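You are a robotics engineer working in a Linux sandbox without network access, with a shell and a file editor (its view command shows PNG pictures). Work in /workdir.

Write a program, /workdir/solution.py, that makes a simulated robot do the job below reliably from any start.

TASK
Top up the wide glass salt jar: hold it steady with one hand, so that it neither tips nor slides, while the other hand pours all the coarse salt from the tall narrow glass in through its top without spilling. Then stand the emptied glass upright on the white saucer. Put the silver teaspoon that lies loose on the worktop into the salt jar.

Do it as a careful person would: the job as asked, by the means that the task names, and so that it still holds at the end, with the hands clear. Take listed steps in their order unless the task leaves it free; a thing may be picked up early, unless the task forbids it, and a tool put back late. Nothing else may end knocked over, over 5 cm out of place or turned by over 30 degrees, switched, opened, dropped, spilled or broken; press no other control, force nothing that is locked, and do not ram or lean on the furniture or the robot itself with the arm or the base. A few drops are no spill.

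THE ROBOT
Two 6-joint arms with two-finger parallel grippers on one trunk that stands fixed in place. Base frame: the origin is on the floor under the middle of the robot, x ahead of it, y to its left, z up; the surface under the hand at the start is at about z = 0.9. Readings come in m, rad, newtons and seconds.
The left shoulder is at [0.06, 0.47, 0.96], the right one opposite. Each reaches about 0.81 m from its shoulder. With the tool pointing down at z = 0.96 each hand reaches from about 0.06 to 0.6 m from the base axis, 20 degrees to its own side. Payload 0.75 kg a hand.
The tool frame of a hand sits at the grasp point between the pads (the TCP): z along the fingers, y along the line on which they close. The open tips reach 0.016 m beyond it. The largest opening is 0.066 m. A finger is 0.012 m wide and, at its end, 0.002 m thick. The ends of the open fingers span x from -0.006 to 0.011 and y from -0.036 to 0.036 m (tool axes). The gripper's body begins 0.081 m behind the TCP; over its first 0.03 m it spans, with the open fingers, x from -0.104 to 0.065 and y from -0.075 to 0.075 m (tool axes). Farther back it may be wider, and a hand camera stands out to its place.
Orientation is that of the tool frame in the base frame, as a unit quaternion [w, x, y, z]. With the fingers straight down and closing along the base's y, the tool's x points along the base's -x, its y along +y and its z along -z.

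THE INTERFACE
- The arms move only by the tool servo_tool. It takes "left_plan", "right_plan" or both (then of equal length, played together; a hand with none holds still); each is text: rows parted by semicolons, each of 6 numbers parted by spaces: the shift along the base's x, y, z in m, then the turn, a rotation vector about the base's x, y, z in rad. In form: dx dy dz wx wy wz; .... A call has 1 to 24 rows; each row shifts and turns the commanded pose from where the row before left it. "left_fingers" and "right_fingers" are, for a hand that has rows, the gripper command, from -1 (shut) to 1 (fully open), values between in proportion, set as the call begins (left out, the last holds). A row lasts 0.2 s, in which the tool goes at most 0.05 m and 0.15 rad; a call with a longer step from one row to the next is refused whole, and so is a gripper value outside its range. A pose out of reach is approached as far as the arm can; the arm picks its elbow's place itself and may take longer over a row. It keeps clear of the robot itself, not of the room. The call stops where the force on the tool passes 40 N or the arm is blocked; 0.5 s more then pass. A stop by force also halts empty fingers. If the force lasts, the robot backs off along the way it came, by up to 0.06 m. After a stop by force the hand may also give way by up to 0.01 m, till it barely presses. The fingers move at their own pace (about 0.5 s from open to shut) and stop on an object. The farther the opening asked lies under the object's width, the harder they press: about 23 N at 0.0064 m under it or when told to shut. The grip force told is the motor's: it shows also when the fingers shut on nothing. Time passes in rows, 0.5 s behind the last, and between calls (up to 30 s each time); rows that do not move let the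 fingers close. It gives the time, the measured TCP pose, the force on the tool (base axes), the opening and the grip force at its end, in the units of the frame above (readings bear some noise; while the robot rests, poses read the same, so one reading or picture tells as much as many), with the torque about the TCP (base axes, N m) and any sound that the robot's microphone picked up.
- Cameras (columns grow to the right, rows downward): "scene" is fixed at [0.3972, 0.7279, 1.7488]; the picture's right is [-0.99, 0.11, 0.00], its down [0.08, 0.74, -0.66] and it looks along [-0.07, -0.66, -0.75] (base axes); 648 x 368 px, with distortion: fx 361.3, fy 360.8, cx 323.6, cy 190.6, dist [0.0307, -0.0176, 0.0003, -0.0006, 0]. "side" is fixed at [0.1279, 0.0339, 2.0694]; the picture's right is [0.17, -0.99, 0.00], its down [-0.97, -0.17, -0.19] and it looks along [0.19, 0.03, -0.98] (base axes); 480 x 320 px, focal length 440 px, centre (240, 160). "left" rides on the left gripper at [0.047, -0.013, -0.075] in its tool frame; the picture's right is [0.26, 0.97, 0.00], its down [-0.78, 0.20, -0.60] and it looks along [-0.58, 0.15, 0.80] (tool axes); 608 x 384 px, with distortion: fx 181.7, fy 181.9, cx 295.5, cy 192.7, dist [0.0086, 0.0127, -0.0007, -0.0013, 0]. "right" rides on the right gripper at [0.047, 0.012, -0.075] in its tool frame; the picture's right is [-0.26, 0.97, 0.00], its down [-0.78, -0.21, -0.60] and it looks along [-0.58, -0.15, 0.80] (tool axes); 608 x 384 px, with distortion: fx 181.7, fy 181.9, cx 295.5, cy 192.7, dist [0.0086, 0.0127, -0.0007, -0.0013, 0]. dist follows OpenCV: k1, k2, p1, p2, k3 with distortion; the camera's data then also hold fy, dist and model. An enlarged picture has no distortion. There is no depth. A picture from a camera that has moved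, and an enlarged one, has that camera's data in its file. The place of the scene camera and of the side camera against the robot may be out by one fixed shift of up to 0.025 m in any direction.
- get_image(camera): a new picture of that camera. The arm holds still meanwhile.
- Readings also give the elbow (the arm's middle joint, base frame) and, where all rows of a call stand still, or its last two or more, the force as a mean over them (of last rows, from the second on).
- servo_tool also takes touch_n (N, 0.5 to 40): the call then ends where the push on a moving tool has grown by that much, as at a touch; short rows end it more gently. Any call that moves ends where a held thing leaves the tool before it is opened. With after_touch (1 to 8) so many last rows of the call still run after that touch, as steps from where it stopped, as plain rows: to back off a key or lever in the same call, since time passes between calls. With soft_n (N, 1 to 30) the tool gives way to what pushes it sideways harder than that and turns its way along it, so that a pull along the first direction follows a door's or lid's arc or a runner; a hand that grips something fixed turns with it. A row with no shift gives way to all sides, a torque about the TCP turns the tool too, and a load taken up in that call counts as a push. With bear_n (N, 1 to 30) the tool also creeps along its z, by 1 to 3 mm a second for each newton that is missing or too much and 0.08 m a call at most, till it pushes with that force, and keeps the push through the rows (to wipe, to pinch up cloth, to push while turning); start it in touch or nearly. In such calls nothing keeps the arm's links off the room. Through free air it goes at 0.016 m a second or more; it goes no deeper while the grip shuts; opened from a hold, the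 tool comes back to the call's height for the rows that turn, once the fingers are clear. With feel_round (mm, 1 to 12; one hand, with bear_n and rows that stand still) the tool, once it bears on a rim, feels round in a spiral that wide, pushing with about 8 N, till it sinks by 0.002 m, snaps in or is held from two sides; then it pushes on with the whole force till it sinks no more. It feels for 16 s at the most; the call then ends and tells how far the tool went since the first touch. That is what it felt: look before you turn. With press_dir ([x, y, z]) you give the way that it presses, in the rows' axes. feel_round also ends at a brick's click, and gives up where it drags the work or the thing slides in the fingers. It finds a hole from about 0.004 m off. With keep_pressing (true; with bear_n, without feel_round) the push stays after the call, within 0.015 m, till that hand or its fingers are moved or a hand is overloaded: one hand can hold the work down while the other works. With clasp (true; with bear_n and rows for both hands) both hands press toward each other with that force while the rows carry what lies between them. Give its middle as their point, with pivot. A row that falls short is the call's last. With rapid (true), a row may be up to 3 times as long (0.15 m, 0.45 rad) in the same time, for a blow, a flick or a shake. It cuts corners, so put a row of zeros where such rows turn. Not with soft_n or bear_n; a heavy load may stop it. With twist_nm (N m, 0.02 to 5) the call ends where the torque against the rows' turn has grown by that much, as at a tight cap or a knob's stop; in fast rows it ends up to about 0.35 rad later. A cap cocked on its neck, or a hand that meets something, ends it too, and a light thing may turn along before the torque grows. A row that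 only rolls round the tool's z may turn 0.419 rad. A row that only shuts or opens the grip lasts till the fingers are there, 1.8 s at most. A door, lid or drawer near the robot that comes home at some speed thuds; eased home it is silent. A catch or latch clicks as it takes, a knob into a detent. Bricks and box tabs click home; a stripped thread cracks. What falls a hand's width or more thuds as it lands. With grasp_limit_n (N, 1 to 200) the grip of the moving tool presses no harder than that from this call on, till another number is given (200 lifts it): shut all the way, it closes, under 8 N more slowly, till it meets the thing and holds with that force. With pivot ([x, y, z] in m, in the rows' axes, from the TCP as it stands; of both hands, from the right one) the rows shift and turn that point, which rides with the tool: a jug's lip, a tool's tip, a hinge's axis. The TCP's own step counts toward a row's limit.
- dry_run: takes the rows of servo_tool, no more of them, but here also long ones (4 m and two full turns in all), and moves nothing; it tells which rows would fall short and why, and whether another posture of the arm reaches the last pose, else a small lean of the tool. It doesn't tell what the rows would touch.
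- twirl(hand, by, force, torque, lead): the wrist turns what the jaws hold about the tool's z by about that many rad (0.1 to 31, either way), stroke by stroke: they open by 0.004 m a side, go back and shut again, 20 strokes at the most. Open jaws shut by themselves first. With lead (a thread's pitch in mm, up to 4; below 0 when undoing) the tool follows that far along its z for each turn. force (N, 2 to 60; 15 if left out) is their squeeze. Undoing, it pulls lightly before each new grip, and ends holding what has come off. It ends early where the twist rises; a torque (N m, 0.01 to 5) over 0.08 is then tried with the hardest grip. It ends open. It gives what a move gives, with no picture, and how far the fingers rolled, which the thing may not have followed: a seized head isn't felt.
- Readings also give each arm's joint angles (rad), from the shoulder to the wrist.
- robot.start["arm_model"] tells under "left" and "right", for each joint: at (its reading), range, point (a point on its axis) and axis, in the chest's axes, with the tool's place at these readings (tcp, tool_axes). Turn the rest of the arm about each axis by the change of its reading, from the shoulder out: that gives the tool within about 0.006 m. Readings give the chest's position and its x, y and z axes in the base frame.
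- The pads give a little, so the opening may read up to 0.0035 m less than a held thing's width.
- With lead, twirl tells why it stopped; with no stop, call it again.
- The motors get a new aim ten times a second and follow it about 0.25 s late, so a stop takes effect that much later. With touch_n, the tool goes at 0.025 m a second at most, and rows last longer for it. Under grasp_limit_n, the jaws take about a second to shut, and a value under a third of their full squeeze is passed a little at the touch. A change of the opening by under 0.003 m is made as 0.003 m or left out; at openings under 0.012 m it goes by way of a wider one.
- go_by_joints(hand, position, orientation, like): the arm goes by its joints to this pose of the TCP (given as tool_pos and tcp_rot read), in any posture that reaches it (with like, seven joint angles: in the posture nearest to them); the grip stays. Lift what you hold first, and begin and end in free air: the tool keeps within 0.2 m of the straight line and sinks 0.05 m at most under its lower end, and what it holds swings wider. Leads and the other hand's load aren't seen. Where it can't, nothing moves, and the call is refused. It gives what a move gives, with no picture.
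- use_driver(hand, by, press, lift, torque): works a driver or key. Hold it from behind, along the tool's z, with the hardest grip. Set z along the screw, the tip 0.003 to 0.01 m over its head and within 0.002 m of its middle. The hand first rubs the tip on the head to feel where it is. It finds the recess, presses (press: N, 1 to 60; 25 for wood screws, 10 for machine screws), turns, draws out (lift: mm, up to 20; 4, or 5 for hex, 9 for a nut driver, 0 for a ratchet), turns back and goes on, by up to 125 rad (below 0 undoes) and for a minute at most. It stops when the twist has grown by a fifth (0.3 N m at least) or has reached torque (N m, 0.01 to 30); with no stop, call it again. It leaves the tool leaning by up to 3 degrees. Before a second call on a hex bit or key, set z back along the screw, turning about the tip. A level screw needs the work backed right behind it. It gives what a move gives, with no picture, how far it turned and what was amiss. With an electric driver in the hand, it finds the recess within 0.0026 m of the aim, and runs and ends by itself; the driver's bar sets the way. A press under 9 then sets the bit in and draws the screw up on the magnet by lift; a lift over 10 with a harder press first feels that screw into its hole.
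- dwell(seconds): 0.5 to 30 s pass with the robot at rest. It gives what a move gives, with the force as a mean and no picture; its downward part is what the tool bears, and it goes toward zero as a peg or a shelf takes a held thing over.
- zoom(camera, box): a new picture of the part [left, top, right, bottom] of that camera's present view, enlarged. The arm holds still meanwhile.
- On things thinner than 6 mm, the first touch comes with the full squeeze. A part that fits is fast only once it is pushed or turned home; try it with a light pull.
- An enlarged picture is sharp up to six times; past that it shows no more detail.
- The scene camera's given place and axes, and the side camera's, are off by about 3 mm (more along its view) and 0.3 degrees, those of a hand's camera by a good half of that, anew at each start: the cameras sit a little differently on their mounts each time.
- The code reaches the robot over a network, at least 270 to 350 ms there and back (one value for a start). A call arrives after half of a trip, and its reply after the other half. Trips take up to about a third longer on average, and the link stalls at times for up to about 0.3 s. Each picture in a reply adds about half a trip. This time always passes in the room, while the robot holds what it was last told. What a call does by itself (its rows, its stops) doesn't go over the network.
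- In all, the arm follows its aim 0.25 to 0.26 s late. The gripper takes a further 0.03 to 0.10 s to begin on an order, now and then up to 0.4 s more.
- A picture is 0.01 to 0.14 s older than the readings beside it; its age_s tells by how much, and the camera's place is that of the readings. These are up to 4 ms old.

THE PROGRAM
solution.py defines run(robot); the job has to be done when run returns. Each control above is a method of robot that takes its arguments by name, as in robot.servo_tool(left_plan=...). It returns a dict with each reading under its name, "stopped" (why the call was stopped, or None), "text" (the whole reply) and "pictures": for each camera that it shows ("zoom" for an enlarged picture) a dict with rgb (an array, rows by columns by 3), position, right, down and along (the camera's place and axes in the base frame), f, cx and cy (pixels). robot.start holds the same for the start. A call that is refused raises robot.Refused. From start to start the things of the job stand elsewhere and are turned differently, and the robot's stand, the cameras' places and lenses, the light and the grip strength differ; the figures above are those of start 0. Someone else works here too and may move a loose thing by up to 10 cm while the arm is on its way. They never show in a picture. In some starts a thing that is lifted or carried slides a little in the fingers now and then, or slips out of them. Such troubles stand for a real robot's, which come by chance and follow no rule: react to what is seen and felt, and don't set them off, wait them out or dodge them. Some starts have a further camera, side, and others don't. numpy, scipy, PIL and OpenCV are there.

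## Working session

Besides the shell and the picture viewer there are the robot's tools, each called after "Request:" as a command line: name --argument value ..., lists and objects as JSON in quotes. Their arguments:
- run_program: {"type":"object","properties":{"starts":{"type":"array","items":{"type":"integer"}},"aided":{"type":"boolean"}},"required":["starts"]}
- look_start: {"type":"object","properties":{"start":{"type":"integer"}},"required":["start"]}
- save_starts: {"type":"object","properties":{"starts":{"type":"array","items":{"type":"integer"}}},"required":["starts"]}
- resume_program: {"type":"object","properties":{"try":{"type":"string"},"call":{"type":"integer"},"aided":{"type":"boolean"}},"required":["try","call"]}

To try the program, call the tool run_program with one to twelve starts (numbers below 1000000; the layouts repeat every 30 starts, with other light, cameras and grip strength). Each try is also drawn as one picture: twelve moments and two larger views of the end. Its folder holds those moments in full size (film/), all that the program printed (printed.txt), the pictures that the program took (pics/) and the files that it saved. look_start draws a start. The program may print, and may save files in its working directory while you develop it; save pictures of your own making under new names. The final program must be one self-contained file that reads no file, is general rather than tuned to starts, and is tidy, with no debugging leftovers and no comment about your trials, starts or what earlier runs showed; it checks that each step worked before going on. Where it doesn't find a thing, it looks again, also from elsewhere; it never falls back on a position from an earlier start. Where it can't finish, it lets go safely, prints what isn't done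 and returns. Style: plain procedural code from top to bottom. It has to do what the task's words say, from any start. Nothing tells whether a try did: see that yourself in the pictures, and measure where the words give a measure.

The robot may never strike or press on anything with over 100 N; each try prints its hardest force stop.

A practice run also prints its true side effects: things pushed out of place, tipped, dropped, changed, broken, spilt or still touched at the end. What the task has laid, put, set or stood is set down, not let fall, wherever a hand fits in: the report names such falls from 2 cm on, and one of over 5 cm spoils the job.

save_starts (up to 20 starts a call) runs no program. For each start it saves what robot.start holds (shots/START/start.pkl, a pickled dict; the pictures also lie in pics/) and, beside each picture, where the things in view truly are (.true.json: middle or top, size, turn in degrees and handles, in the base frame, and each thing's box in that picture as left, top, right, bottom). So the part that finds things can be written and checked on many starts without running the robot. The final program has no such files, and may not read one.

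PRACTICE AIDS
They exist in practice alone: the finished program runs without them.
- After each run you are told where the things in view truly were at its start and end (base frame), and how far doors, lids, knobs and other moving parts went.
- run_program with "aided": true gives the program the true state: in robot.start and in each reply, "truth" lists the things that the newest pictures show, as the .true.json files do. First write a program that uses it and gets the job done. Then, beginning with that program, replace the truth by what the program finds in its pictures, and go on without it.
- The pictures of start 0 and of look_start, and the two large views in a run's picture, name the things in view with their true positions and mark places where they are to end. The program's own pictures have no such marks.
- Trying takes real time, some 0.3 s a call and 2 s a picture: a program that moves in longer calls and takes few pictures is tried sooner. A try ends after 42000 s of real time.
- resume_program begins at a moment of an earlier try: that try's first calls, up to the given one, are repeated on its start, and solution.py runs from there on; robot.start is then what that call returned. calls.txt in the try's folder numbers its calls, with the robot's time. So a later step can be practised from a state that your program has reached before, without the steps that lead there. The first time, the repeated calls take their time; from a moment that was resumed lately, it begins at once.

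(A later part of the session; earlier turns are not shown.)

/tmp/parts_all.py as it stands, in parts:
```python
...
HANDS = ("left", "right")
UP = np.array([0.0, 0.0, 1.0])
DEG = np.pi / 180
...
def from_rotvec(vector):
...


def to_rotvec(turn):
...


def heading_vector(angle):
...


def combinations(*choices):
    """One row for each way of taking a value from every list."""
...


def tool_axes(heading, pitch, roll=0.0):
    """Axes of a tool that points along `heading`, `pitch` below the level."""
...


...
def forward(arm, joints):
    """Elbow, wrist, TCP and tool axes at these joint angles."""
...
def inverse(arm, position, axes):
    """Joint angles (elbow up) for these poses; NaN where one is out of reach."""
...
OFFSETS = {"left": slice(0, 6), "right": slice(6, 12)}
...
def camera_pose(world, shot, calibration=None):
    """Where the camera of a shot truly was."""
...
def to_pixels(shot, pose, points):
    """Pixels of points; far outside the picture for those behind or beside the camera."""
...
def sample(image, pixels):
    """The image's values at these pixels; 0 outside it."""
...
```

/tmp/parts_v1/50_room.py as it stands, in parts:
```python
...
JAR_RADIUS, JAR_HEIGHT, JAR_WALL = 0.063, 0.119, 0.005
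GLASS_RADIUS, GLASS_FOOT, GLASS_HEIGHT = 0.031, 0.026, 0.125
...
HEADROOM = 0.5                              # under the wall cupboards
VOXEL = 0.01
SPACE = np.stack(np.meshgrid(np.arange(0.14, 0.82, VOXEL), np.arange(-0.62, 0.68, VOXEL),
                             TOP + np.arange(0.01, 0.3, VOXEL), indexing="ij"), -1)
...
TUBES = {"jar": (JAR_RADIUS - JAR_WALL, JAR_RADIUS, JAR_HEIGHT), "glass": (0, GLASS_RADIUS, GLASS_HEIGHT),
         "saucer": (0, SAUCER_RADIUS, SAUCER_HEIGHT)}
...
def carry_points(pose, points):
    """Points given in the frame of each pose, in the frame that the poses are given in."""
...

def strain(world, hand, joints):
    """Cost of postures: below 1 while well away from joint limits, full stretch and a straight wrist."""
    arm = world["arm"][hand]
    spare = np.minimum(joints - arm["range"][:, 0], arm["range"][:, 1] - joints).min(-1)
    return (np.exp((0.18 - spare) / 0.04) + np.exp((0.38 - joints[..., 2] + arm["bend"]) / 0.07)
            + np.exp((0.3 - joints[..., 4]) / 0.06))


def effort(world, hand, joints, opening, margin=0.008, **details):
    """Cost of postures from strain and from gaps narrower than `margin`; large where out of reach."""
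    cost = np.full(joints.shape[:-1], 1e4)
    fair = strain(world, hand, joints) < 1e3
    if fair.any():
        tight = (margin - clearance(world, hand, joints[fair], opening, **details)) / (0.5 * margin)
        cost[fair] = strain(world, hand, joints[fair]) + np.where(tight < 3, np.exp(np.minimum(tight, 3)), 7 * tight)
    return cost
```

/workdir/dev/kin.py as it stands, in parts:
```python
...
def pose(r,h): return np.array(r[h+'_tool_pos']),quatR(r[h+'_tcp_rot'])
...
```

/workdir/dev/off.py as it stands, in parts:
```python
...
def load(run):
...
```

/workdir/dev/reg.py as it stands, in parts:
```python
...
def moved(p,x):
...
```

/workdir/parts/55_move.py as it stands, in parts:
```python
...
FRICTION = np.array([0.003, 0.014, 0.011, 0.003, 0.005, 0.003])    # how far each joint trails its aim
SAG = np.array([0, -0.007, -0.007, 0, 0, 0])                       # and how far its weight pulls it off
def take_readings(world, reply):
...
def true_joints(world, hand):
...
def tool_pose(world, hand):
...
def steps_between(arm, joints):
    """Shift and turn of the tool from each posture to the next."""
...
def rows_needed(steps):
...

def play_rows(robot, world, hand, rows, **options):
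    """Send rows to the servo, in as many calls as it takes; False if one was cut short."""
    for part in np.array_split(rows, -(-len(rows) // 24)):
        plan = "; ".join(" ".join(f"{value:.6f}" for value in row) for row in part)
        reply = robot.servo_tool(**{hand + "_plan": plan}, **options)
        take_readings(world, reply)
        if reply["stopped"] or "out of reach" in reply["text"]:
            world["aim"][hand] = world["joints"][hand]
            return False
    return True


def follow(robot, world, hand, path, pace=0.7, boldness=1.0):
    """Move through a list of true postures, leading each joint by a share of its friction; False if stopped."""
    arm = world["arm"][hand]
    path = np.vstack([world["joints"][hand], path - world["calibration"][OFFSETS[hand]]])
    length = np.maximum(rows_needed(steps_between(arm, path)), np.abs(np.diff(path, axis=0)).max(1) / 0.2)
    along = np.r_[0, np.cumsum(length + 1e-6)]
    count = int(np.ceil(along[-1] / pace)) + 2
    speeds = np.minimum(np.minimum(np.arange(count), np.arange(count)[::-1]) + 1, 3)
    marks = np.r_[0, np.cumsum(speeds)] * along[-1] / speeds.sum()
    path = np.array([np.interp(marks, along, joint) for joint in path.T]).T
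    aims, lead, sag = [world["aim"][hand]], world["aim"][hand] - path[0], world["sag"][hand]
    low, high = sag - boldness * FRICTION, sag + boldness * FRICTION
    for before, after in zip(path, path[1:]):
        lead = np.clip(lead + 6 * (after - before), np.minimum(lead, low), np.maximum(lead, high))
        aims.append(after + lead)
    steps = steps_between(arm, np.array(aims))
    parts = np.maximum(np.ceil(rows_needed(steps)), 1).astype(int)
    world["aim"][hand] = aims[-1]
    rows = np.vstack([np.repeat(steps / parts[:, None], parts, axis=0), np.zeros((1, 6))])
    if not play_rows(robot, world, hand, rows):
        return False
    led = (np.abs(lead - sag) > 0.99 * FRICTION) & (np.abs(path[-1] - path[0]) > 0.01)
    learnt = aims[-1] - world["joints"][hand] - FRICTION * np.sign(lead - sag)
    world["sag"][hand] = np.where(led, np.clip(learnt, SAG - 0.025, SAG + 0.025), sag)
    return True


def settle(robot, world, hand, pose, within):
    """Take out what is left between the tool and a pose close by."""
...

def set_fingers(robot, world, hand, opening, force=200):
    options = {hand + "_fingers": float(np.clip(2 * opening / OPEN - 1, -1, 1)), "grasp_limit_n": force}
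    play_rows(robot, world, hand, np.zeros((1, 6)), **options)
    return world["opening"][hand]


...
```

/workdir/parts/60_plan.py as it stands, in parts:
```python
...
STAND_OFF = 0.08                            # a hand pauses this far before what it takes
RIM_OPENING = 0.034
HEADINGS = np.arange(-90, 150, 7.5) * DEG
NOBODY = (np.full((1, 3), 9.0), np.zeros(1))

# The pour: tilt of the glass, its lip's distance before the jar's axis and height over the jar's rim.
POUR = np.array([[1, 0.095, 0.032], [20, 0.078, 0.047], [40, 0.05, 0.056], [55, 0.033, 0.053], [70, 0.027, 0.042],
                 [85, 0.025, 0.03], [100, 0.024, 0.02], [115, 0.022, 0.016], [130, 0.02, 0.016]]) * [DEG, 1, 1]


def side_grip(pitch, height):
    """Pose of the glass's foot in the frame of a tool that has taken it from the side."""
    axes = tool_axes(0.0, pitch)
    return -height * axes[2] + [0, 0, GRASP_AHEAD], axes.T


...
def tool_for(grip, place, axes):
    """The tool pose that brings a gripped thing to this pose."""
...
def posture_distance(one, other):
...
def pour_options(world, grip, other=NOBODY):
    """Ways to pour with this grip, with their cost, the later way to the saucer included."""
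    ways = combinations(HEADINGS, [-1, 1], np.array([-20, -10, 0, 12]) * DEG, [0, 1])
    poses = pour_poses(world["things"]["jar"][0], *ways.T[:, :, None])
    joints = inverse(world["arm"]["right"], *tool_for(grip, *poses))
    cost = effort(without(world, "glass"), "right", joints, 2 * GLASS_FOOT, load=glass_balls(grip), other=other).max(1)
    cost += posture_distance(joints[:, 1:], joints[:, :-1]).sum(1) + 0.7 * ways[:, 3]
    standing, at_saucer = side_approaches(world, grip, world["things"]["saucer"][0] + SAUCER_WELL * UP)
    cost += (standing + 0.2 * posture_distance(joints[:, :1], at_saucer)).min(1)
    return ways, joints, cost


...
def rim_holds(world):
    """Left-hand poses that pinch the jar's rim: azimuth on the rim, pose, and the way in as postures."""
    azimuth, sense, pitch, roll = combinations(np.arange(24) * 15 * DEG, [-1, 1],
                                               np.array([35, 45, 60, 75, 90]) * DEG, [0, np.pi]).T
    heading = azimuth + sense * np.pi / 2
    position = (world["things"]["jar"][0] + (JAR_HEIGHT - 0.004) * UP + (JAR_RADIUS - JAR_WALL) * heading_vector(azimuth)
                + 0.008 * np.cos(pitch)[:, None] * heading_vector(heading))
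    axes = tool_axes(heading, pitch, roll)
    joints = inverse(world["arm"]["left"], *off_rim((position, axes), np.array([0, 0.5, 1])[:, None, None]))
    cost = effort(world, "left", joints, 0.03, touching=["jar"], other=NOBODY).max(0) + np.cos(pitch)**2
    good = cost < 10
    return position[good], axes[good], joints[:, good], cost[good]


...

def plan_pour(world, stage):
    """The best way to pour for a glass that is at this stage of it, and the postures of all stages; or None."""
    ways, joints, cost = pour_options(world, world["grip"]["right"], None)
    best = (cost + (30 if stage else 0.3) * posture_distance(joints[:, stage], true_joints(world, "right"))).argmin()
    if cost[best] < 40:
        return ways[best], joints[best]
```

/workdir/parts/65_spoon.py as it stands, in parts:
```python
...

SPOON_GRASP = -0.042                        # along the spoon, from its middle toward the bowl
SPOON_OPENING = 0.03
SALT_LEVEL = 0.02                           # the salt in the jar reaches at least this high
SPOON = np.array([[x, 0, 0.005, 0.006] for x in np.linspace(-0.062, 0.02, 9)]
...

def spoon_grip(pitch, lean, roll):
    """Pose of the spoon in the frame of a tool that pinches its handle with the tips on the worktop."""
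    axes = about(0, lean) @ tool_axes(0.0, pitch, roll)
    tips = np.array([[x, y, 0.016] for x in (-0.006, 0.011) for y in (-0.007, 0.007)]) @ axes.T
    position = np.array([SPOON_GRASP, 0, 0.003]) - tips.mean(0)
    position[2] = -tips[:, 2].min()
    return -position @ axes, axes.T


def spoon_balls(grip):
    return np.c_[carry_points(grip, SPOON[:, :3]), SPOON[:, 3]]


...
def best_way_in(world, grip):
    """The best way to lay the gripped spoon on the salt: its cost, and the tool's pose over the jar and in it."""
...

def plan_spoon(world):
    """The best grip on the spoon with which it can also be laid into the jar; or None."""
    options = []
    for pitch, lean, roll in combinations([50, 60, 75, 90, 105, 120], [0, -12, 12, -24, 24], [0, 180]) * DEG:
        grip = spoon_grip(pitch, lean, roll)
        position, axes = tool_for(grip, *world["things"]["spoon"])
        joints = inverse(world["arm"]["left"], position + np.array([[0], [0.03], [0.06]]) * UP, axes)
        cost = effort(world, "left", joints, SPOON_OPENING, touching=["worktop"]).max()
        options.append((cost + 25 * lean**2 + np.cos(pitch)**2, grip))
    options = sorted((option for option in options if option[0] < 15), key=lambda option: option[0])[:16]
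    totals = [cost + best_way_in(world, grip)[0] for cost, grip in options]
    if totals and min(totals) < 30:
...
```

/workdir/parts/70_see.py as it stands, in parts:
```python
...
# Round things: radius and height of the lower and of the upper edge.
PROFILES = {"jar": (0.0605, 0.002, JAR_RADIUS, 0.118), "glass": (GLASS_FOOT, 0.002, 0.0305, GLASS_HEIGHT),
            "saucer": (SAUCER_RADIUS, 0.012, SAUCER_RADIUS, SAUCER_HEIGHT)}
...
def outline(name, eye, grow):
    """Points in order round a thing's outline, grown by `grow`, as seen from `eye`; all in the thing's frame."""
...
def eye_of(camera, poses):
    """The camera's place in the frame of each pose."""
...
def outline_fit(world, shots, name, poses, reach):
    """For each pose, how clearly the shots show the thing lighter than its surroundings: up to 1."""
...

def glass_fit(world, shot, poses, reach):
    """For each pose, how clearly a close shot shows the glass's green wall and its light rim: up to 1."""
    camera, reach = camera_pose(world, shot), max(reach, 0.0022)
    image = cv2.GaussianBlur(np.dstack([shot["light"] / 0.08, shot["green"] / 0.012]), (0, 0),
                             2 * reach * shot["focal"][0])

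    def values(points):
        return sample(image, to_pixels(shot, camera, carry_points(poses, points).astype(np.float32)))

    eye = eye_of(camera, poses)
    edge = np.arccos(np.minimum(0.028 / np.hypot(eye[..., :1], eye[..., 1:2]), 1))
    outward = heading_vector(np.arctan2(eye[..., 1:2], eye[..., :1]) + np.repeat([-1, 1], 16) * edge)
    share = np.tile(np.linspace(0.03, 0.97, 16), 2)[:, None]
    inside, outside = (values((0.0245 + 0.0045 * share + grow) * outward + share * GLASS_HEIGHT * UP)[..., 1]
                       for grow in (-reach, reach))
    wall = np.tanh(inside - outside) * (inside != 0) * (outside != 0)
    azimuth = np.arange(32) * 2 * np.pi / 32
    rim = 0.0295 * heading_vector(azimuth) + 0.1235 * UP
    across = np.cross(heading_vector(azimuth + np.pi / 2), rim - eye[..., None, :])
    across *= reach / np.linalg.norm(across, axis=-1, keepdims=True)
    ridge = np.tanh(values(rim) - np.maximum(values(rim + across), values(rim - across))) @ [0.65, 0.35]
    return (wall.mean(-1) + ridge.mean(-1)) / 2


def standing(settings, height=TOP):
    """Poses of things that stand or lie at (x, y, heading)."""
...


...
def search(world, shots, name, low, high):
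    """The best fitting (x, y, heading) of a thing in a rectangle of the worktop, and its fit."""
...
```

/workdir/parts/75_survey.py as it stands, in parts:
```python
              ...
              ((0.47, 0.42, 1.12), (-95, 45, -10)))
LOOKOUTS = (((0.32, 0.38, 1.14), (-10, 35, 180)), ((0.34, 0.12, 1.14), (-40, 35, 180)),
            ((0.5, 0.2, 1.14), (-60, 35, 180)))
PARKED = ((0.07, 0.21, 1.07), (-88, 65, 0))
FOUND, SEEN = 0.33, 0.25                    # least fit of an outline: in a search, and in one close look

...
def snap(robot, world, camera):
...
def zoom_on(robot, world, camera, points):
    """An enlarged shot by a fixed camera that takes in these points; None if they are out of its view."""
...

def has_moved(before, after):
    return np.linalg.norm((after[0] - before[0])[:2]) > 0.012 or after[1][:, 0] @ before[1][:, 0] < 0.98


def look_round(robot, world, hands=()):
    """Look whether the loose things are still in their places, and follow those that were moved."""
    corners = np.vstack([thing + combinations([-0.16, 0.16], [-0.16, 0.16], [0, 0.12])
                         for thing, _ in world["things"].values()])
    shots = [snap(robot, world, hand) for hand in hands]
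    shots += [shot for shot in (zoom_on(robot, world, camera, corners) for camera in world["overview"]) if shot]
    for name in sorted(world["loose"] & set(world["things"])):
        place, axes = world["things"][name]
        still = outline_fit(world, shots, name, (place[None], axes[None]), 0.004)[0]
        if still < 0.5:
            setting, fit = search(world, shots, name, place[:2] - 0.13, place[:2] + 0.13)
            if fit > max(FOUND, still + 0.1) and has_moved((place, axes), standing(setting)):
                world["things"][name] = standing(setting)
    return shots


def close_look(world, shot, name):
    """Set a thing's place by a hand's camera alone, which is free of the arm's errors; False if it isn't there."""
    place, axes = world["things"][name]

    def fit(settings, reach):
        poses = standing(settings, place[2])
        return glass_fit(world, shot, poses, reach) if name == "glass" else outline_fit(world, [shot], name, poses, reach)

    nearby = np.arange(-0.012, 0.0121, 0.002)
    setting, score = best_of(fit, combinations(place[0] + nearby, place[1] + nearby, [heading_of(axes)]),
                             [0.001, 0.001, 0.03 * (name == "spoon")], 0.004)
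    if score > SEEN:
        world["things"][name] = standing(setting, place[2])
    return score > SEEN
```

```bash
cd /workdir; cp -r parts /tmp/parts_008; python3 - <<'E'
import re
def sub(f,a,b,n=1):
    s=open('parts/'+f).read(); assert s.count(a)>=1,(f,a); open('parts/'+f,'w').write(s.replace(a,b) if n==0 else s.replace(a,b,n))
def between(f,start,end,new):
    s=open('parts/'+f).read(); i=s.index(start); j=s.index(end,i) if end else len(s); open('parts/'+f,'w').write(s[:i]+new+s[j:])

# ---- room
between('50_room.py','def strain(','def effort(','''def strain(world, hand, joints):
    """Cost of postures: below 1 while well away from joint limits, full stretch and a straight wrist."""
    arm = world["arm"][hand]
    spare = np.minimum(joints - arm["range"][:, 0], arm["range"][:, 1] - joints).min(-1)
    flexed = joints[..., 2] - arm["bend"]
    return (np.exp((0.18 - spare) / 0.04) + np.exp((0.38 - flexed) / 0.07) + 4 * np.maximum(STRETCHED - flexed, 0)
            + np.exp((0.3 - joints[..., 4]) / 0.06))


''')
sub('50_room.py','VOXEL = 0.01\n','''STRETCHED = 0.8                             # with a straighter elbow the joints' friction reads as a large force
VOXEL = 0.01
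''')

# ---- moving
between('55_move.py','def play_rows(','def set_fingers(','''def play_rows(robot, world, hand, rows, **options):
    """Send rows to the servo, in as many calls as it takes; False if one was cut short."""
    for part in np.array_split(rows, -(-len(rows) // 24)):
        plan = "; ".join(" ".join(f"{value:.6f}" for value in row) for row in part)
        reply = robot.servo_tool(**{hand + "_plan": plan}, **options)
        take_readings(world, reply)
        world["stop"] = reply["stopped"] or ""
        if world["stop"] or "out of reach" in reply["text"]:
            world["aim"][hand] = world["joints"][hand]
            return False
    return True


def aim_along(robot, world, hand, aims):
    """Take the joints' aim through these values; False if the arm was stopped."""
    steps = steps_between(world["arm"][hand], np.vstack([world["aim"][hand], aims]))
    parts = np.maximum(np.ceil(rows_needed(steps)), 1).astype(int)
    world["aim"][hand] = aims[-1]
    return play_rows(robot, world, hand, np.repeat(steps / parts[:, None], parts, axis=0))


def lead_through(robot, world, hand, path, pace, boldness):
    """Move through postures, as they are read, leading each joint by a share of its friction."""
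    length = np.maximum(rows_needed(steps_between(world["arm"][hand], path)), np.abs(np.diff(path, axis=0)).max(1) / 0.2)
    along = np.r_[0, np.cumsum(length + 1e-6)]
    count = int(np.ceil(along[-1] / pace)) + 2
    speeds = np.minimum(np.minimum(np.arange(count), np.arange(count)[::-1]) + 1, 3)
    marks = np.r_[0, np.cumsum(speeds)] * along[-1] / speeds.sum()
    path = np.array([np.interp(marks, along, joint) for joint in path.T]).T
    aims, lead, sag = [], world["aim"][hand] - path[0], world["sag"][hand]
    low, high = sag - boldness * FRICTION, sag + boldness * FRICTION
    for before, after in zip(path, path[1:]):
        lead = np.clip(lead + 6 * (after - before), np.minimum(lead, low), np.maximum(lead, high))
        aims.append(after + lead)
    if not aim_along(robot, world, hand, aims + aims[-1:]):
        return False
    led = (np.abs(lead - sag) > 0.99 * FRICTION) & (np.abs(path[-1] - path[0]) > 0.01)
    learnt = aims[-1] - world["joints"][hand] - FRICTION * np.sign(lead - sag)
    world["sag"][hand] = np.where(led, np.clip(learnt, SAG - 0.025, SAG + 0.025), sag)
    return True


def unbroken(path):
    """Whether all postures of a path are in reach, with no flip of the wrist between them."""
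    return np.abs(np.diff(path, axis=-2)).max((-1, -2)) < 1.1


def follow(robot, world, hand, path, pace=0.7, boldness=1.0):
    """Move through a list of true postures; False if that can't be done or the arm was stopped.

    A stretched arm that is stopped by force goes on more slowly, since friction alone can cause that.
    """
    path = np.vstack([true_joints(world, hand), path]) - world["calibration"][OFFSETS[hand]]
    for slowing in (1, 0.6, 0.4, 0.4):
        if unbroken(path) and lead_through(robot, world, hand, path, slowing * pace, boldness):
            return True
        now = world["joints"][hand]
        if not unbroken(path) or "force" not in world["stop"] or now[2] - world["arm"][hand]["bend"] > STRETCHED:
            break
        detours = np.linalg.norm(path[:-1] - now, axis=1) + np.linalg.norm(path[1:] - now, axis=1)
        path = np.vstack([now, path[1 + (detours - np.linalg.norm(np.diff(path, axis=0), axis=1)).argmin():]])
    return False


def settle(robot, world, hand, pose, within):
    """Take out what is left between the tool and a pose close by."""
    for boldness in (0.4, 0.6, 0.8):
        if np.linalg.norm(tool_pose(world, hand)[0] - pose[0]) < within:
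            break
        if not follow(robot, world, hand, inverse(world["arm"][hand], *pose), boldness=boldness):
            return False
    return True


def relax(robot, world, hand):
    """Take the lead off the joints, so that the arm rests where it is and does not creep."""
    return aim_along(robot, world, hand, [world["joints"][hand] + world["sag"][hand]])


def go_straight(robot, world, hand, pose, pace=0.35, within=np.inf):
    """Move the tool in a straight line; False if that is out of reach or the arm was stopped."""
    position, axes = tool_pose(world, hand)
    share = np.linspace(0, 1, 13)[1:, None]
    path = inverse(world["arm"][hand], position + share * (pose[0] - position),
                   from_rotvec(share * to_rotvec(pose[1] @ axes.T)) @ axes)
    return follow(robot, world, hand, path, pace) and settle(robot, world, hand, pose, within)


def raised(pose, height):
    return pose[0] + height * UP, pose[1]


def sink_to_touch(robot, world, hand, depth, step=0.002):
    """Sink in small steps till the hand no longer follows; False if nothing was met."""
    arm, start, least = world["arm"][hand], tool_pose(world, hand)[0][2], 0
    for sunk in np.arange(step, depth + 2 * step, step):
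        aim = inverse(arm, *raised(forward(arm, world["aim"][hand])[2:], -step))
        if not (unbroken([world["aim"][hand], aim]) and aim_along(robot, world, hand, [aim])):
            return False
        lag = sunk - (start - tool_pose(world, hand)[0][2])
        least = min(least, lag)
        if lag - least > 0.0025:
            return True
    return False


''')

# ---- planning the pour
between('60_plan.py','POUR = np.array(','def side_grip(','''POUR = np.array([[1, 0.095, 0.032], [20, 0.078, 0.047], [40, 0.05, 0.056], [55, 0.033, 0.053], [70, 0.027, 0.042],
                 [85, 0.025, 0.03], [100, 0.024, 0.02], [115, 0.022, 0.016], [130, 0.02, 0.018],
                 [141, 0.016, 0.024], [151, 0.01, 0.03]]) * [DEG, 1, 1]


''')
sub('60_plan.py','np.array([-20, -10, 0, 12]) * DEG','np.array([-8, 0, 7, 13]) * DEG')
sub('60_plan.py','''.sum(1) + 0.7 * ways[:, 3]''','''.sum(1) + 0.7 * ways[:, 3] + 1e4 * ~unbroken(joints)''')
sub('60_plan.py','(JAR_RADIUS - JAR_WALL) * heading_vector(azimuth)','PINCH_RADIUS * heading_vector(azimuth)')
sub('60_plan.py','RIM_OPENING = 0.034\n',"RIM_OPENING = 0.034\nPINCH_RADIUS = 0.0565                       # fingers that shut here leave the jar in its place\n")
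between('60_plan.py','def plan_pour(',None,'''def plan_pour(world, stage=None):
    """The best way to pour and its postures; or None.  With `stage`, one that goes on from the present posture."""
    ways, joints, cost = pour_options(world, world["grip"]["right"], None)
    apart = posture_distance(joints[:, stage or 0], true_joints(world, "right"))
    cost += 0.3 * apart if stage is None else np.where(apart < 0.1, 30 * apart, 1e4)
    if cost.min() < 40:
        return ways[cost.argmin()], joints[cost.argmin()]
''')

# ---- seeing
sub('70_see.py','"glass": (GLASS_FOOT, 0.002,','"glass": (GLASS_FOOT, 0,')
between('70_see.py','def glass_fit(','def standing(','''def glass_fit(world, shot, poses, reach):
    """For each pose, how clearly a close shot shows the glass's green outline and its rim: up to 1."""
    camera, reach = camera_pose(world, shot), max(reach, 0.0022)
    eye = eye_of(camera, poses)
    image = cv2.GaussianBlur(np.dstack([shot["light"] / 0.08, shot["green"] / 0.012]), (0, 0),
                             2 * reach * shot["focal"][0])

    def beside(loop, side):
        """Lightness and greenness outside (1), on (0) or inside (-1) a closed line."""
        normal = np.cross(np.roll(loop, 1, -2) - np.roll(loop, -1, -2), loop - eye[..., None, :])
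        points = loop + side * reach * normal / (np.linalg.norm(normal, axis=-1, keepdims=True) + 1e-9)
        return sample(image, to_pixels(shot, camera, carry_points(poses, points).astype(np.float32)))

    inside, outside = (beside(outline("glass", eye, -0.0015), side)[..., 1] for side in (-1, 1))
    wall = np.tanh(inside - outside) * (inside != 0) * (outside != 0)
    rim = 0.0295 * heading_vector(np.arange(32) * 2 * np.pi / 32) + 0.1235 * UP
    ridge = np.maximum(np.tanh(beside(rim, 0) - np.maximum(beside(rim, -1), beside(rim, 1))), -0.2)
    return 0.55 * np.average(wall, -1, np.repeat([1, 0.3, 1], [19, 17, 8])) + ridge.mean(-2) @ [0.2, 0.25]


''')

# ---- looking round
between('75_survey.py','LOOKOUTS = ','PARKED = ','''LOOKOUTS = (((0.25, 0.36, 1.13), (0, 85, 0)), ((0.28, 0.1, 1.13), (-40, 85, 0)), ((0.45, 0.26, 1.13), (-70, 80, 0)))
''')
sub('75_survey.py','FOUND, SEEN = 0.33, 0.25 ','FOUND, SEEN = 0.48, 0.3  ')
between('75_survey.py','def has_moved(','def close_look(','''def has_moved(before, after):
    return np.linalg.norm((after[0] - before[0])[:2]) > 0.012 or after[1][:, 0] @ before[1][:, 0] < 0.98


def shows(world, shots, name):
    """Whether shots show a thing in the place where it is taken to be."""
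    place, axes = world["things"][name]
    return outline_fit(world, shots, name, (place[None], axes[None]), 0.004)[0] > FOUND


def look_round(robot, world, hands=()):
    """Look whether the loose things are still in their places, and follow those that were moved."""
    corners = np.vstack([thing + combinations([-0.16, 0.16], [-0.16, 0.16], [0, 0.12])
                         for thing, _ in world["things"].values()])
    shots = [snap(robot, world, hand) for hand in hands]
    shots += [shot for shot in (zoom_on(robot, world, camera, corners) for camera in world["overview"]) if shot]
    for name in sorted(world["loose"] & set(world["things"])):
        if not shows(world, shots, name):
            place, axes = world["things"][name]
            setting, fit = search(world, shots, name, place[:2] - 0.13, place[:2] + 0.13)
            if fit > FOUND:
                world["things"][name] = standing(setting) if name == "spoon" else (standing(setting)[0], axes)
    return shots


def still_there(robot, world, name):
    """Look round with all cameras; True if they show this thing where it was."""
    before = world["things"][name]
    return shows(world, look_round(robot, world, HANDS), name) and not has_moved(before, world["things"][name])


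''')

# ---- spoon planning
between('65_spoon.py','SPOON_GRASP = ','SPOON_OPENING','')
between('65_spoon.py','def spoon_grip(','def spoon_balls(','''def spoon_grip(along, pitch, roll):
    """Pose of the spoon in the frame of a tool that pinches it, `along` from its middle, with the tips on the worktop."""
    axes = tool_axes(0.0, pitch, roll)
    tips = np.array([[-0.006, 0, 0.016], [0.011, 0, 0.016]]) @ axes.T
    position = np.array([along - tips[tips[:, 2].argmin(), 0], 0, -tips[:, 2].min()])
    return -position @ axes, axes.T


''')
between('65_spoon.py','def plan_spoon(',None,'''def spoon_approaches(world, grip, pose, margin=0.008):
    """Cost of the left hand's way down to a spoon that lies at each pose."""
    position, axes = tool_for(grip, *pose)
    joints = inverse(world["arm"]["left"], np.add.outer([0, 0.03, 0.06], UP * 0)[:, None] * UP + position, axes)
    return effort(world, "left", joints, SPOON_OPENING, margin, touching=["worktop"]).max(0)


def plan_spoon(world):
    """The best grip on the spoon, if possible one with which it can be laid into the jar; or None."""
    options = []
    for along, pitch, roll in combinations([-0.045, -0.025, 0], np.arange(45, 136, 15) * DEG, [0, np.pi]):
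        grip = spoon_grip(along, pitch, roll)
        cost = spoon_approaches(world, grip, world["things"]["spoon"])[0]
        options.append((cost + np.cos(pitch)**2 + 20 * along + 1, grip))
    options = sorted((option for option in options if option[0] < 15), key=lambda option: option[0])[:20]
    totals = [cost + min(best_way_in(world, grip)[0], AWKWARD) for cost, grip in options]
    return options[int(np.argmin(totals))][1] if options else None


def plan_spoon_rest(world):
    """The tool pose that lays the gripped spoon down in the open, where it is easy to take again."""
    spots = standing(combinations(np.arange(0.34, 0.55, 0.04), np.arange(0, 0.41, 0.04), np.arange(12) * 30 * DEG))
    grip = world["grip"]["left"]
    position, axes = tool_for(grip, *spots)
    cost = spoon_approaches(world, grip, spots) + spoon_approaches(world, spoon_grip(-0.045, 75 * DEG, 0), spots, 0.03)
    cost += 5 * np.linalg.norm(position - tool_pose(world, "left")[0], axis=1)
    for name in set(TUBES) & set(world["things"]):
        cost += 1e3 * (np.linalg.norm(spots[0] - world["things"][name][0], axis=1) < TUBES[name][1] + 0.1)
    return position[cost.argmin()], axes[cost.argmin()]
''')
sub('65_spoon.py','np.add.outer([0, 0.03, 0.06], UP * 0)[:, None] * UP + position','position + np.array([0, 0.03, 0.06])[:, None, None] * UP')
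sub('65_spoon.py','SALT_LEVEL = ','AWKWARD = 20                                # a way into the jar that costs more calls for another grip\nSALT_LEVEL = ')
E
cat > /workdir/dev/g4.py <<'E'
import pickle,glob,cv2,numpy as np
out=[]
for f in sorted(glob.glob('/tmp/h_*.pkl')):
    l,g,px,im=pickle.load(open(f,'rb'))
    patch=cv2.remap(cv2.GaussianBlur(l,(0,0),1.0),px,None,cv2.INTER_LINEAR)
    dy,dx=np.gradient(patch); slope=dx+1j*dy
    strength=np.tanh(np.abs(slope)/0.015)**2; turn=strength*np.exp(2j*np.angle(slope))
    B=lambda a:cv2.GaussianBlur(a,(0,0),6)
    e=B(strength)-np.hypot(B(turn.real),B(turn.imag))
    out.append('%s %.2f %.2f'%(f[12:-4],np.percentile(e,20),np.percentile(e,50)))
print(' | '.join(out))
E
python3 /workdir/dev/g4.py
```

```text
19_114 0.57 0.69 | 19_131 0.26 0.35 | 19_135 0.25 0.41 | 19_142 0.19 0.31 | 19_159 0.24 0.37 | 19_210 0.10 0.23 | 19_300 0.26 0.47 | 19_303 0.30 0.46 | 1_111 0.62 0.71 | 1_126 0.20 0.35 | 1_130 0.20 0.36 | 1_135 0.34 0.48 | 1_151 0.36 0.49 | 2_447 0.68 0.74 | 2_462 0.19 0.33 | 2_466 0.19 0.34 | 2_471 0.22 0.40 | 2_488 0.32 0.46 | 5_113 0.66 0.73 | 5_128 0.28 0.46 | 5_132 0.30 0.49 | 5_137 0.41 0.56 | 5_152 0.26 0.38
```

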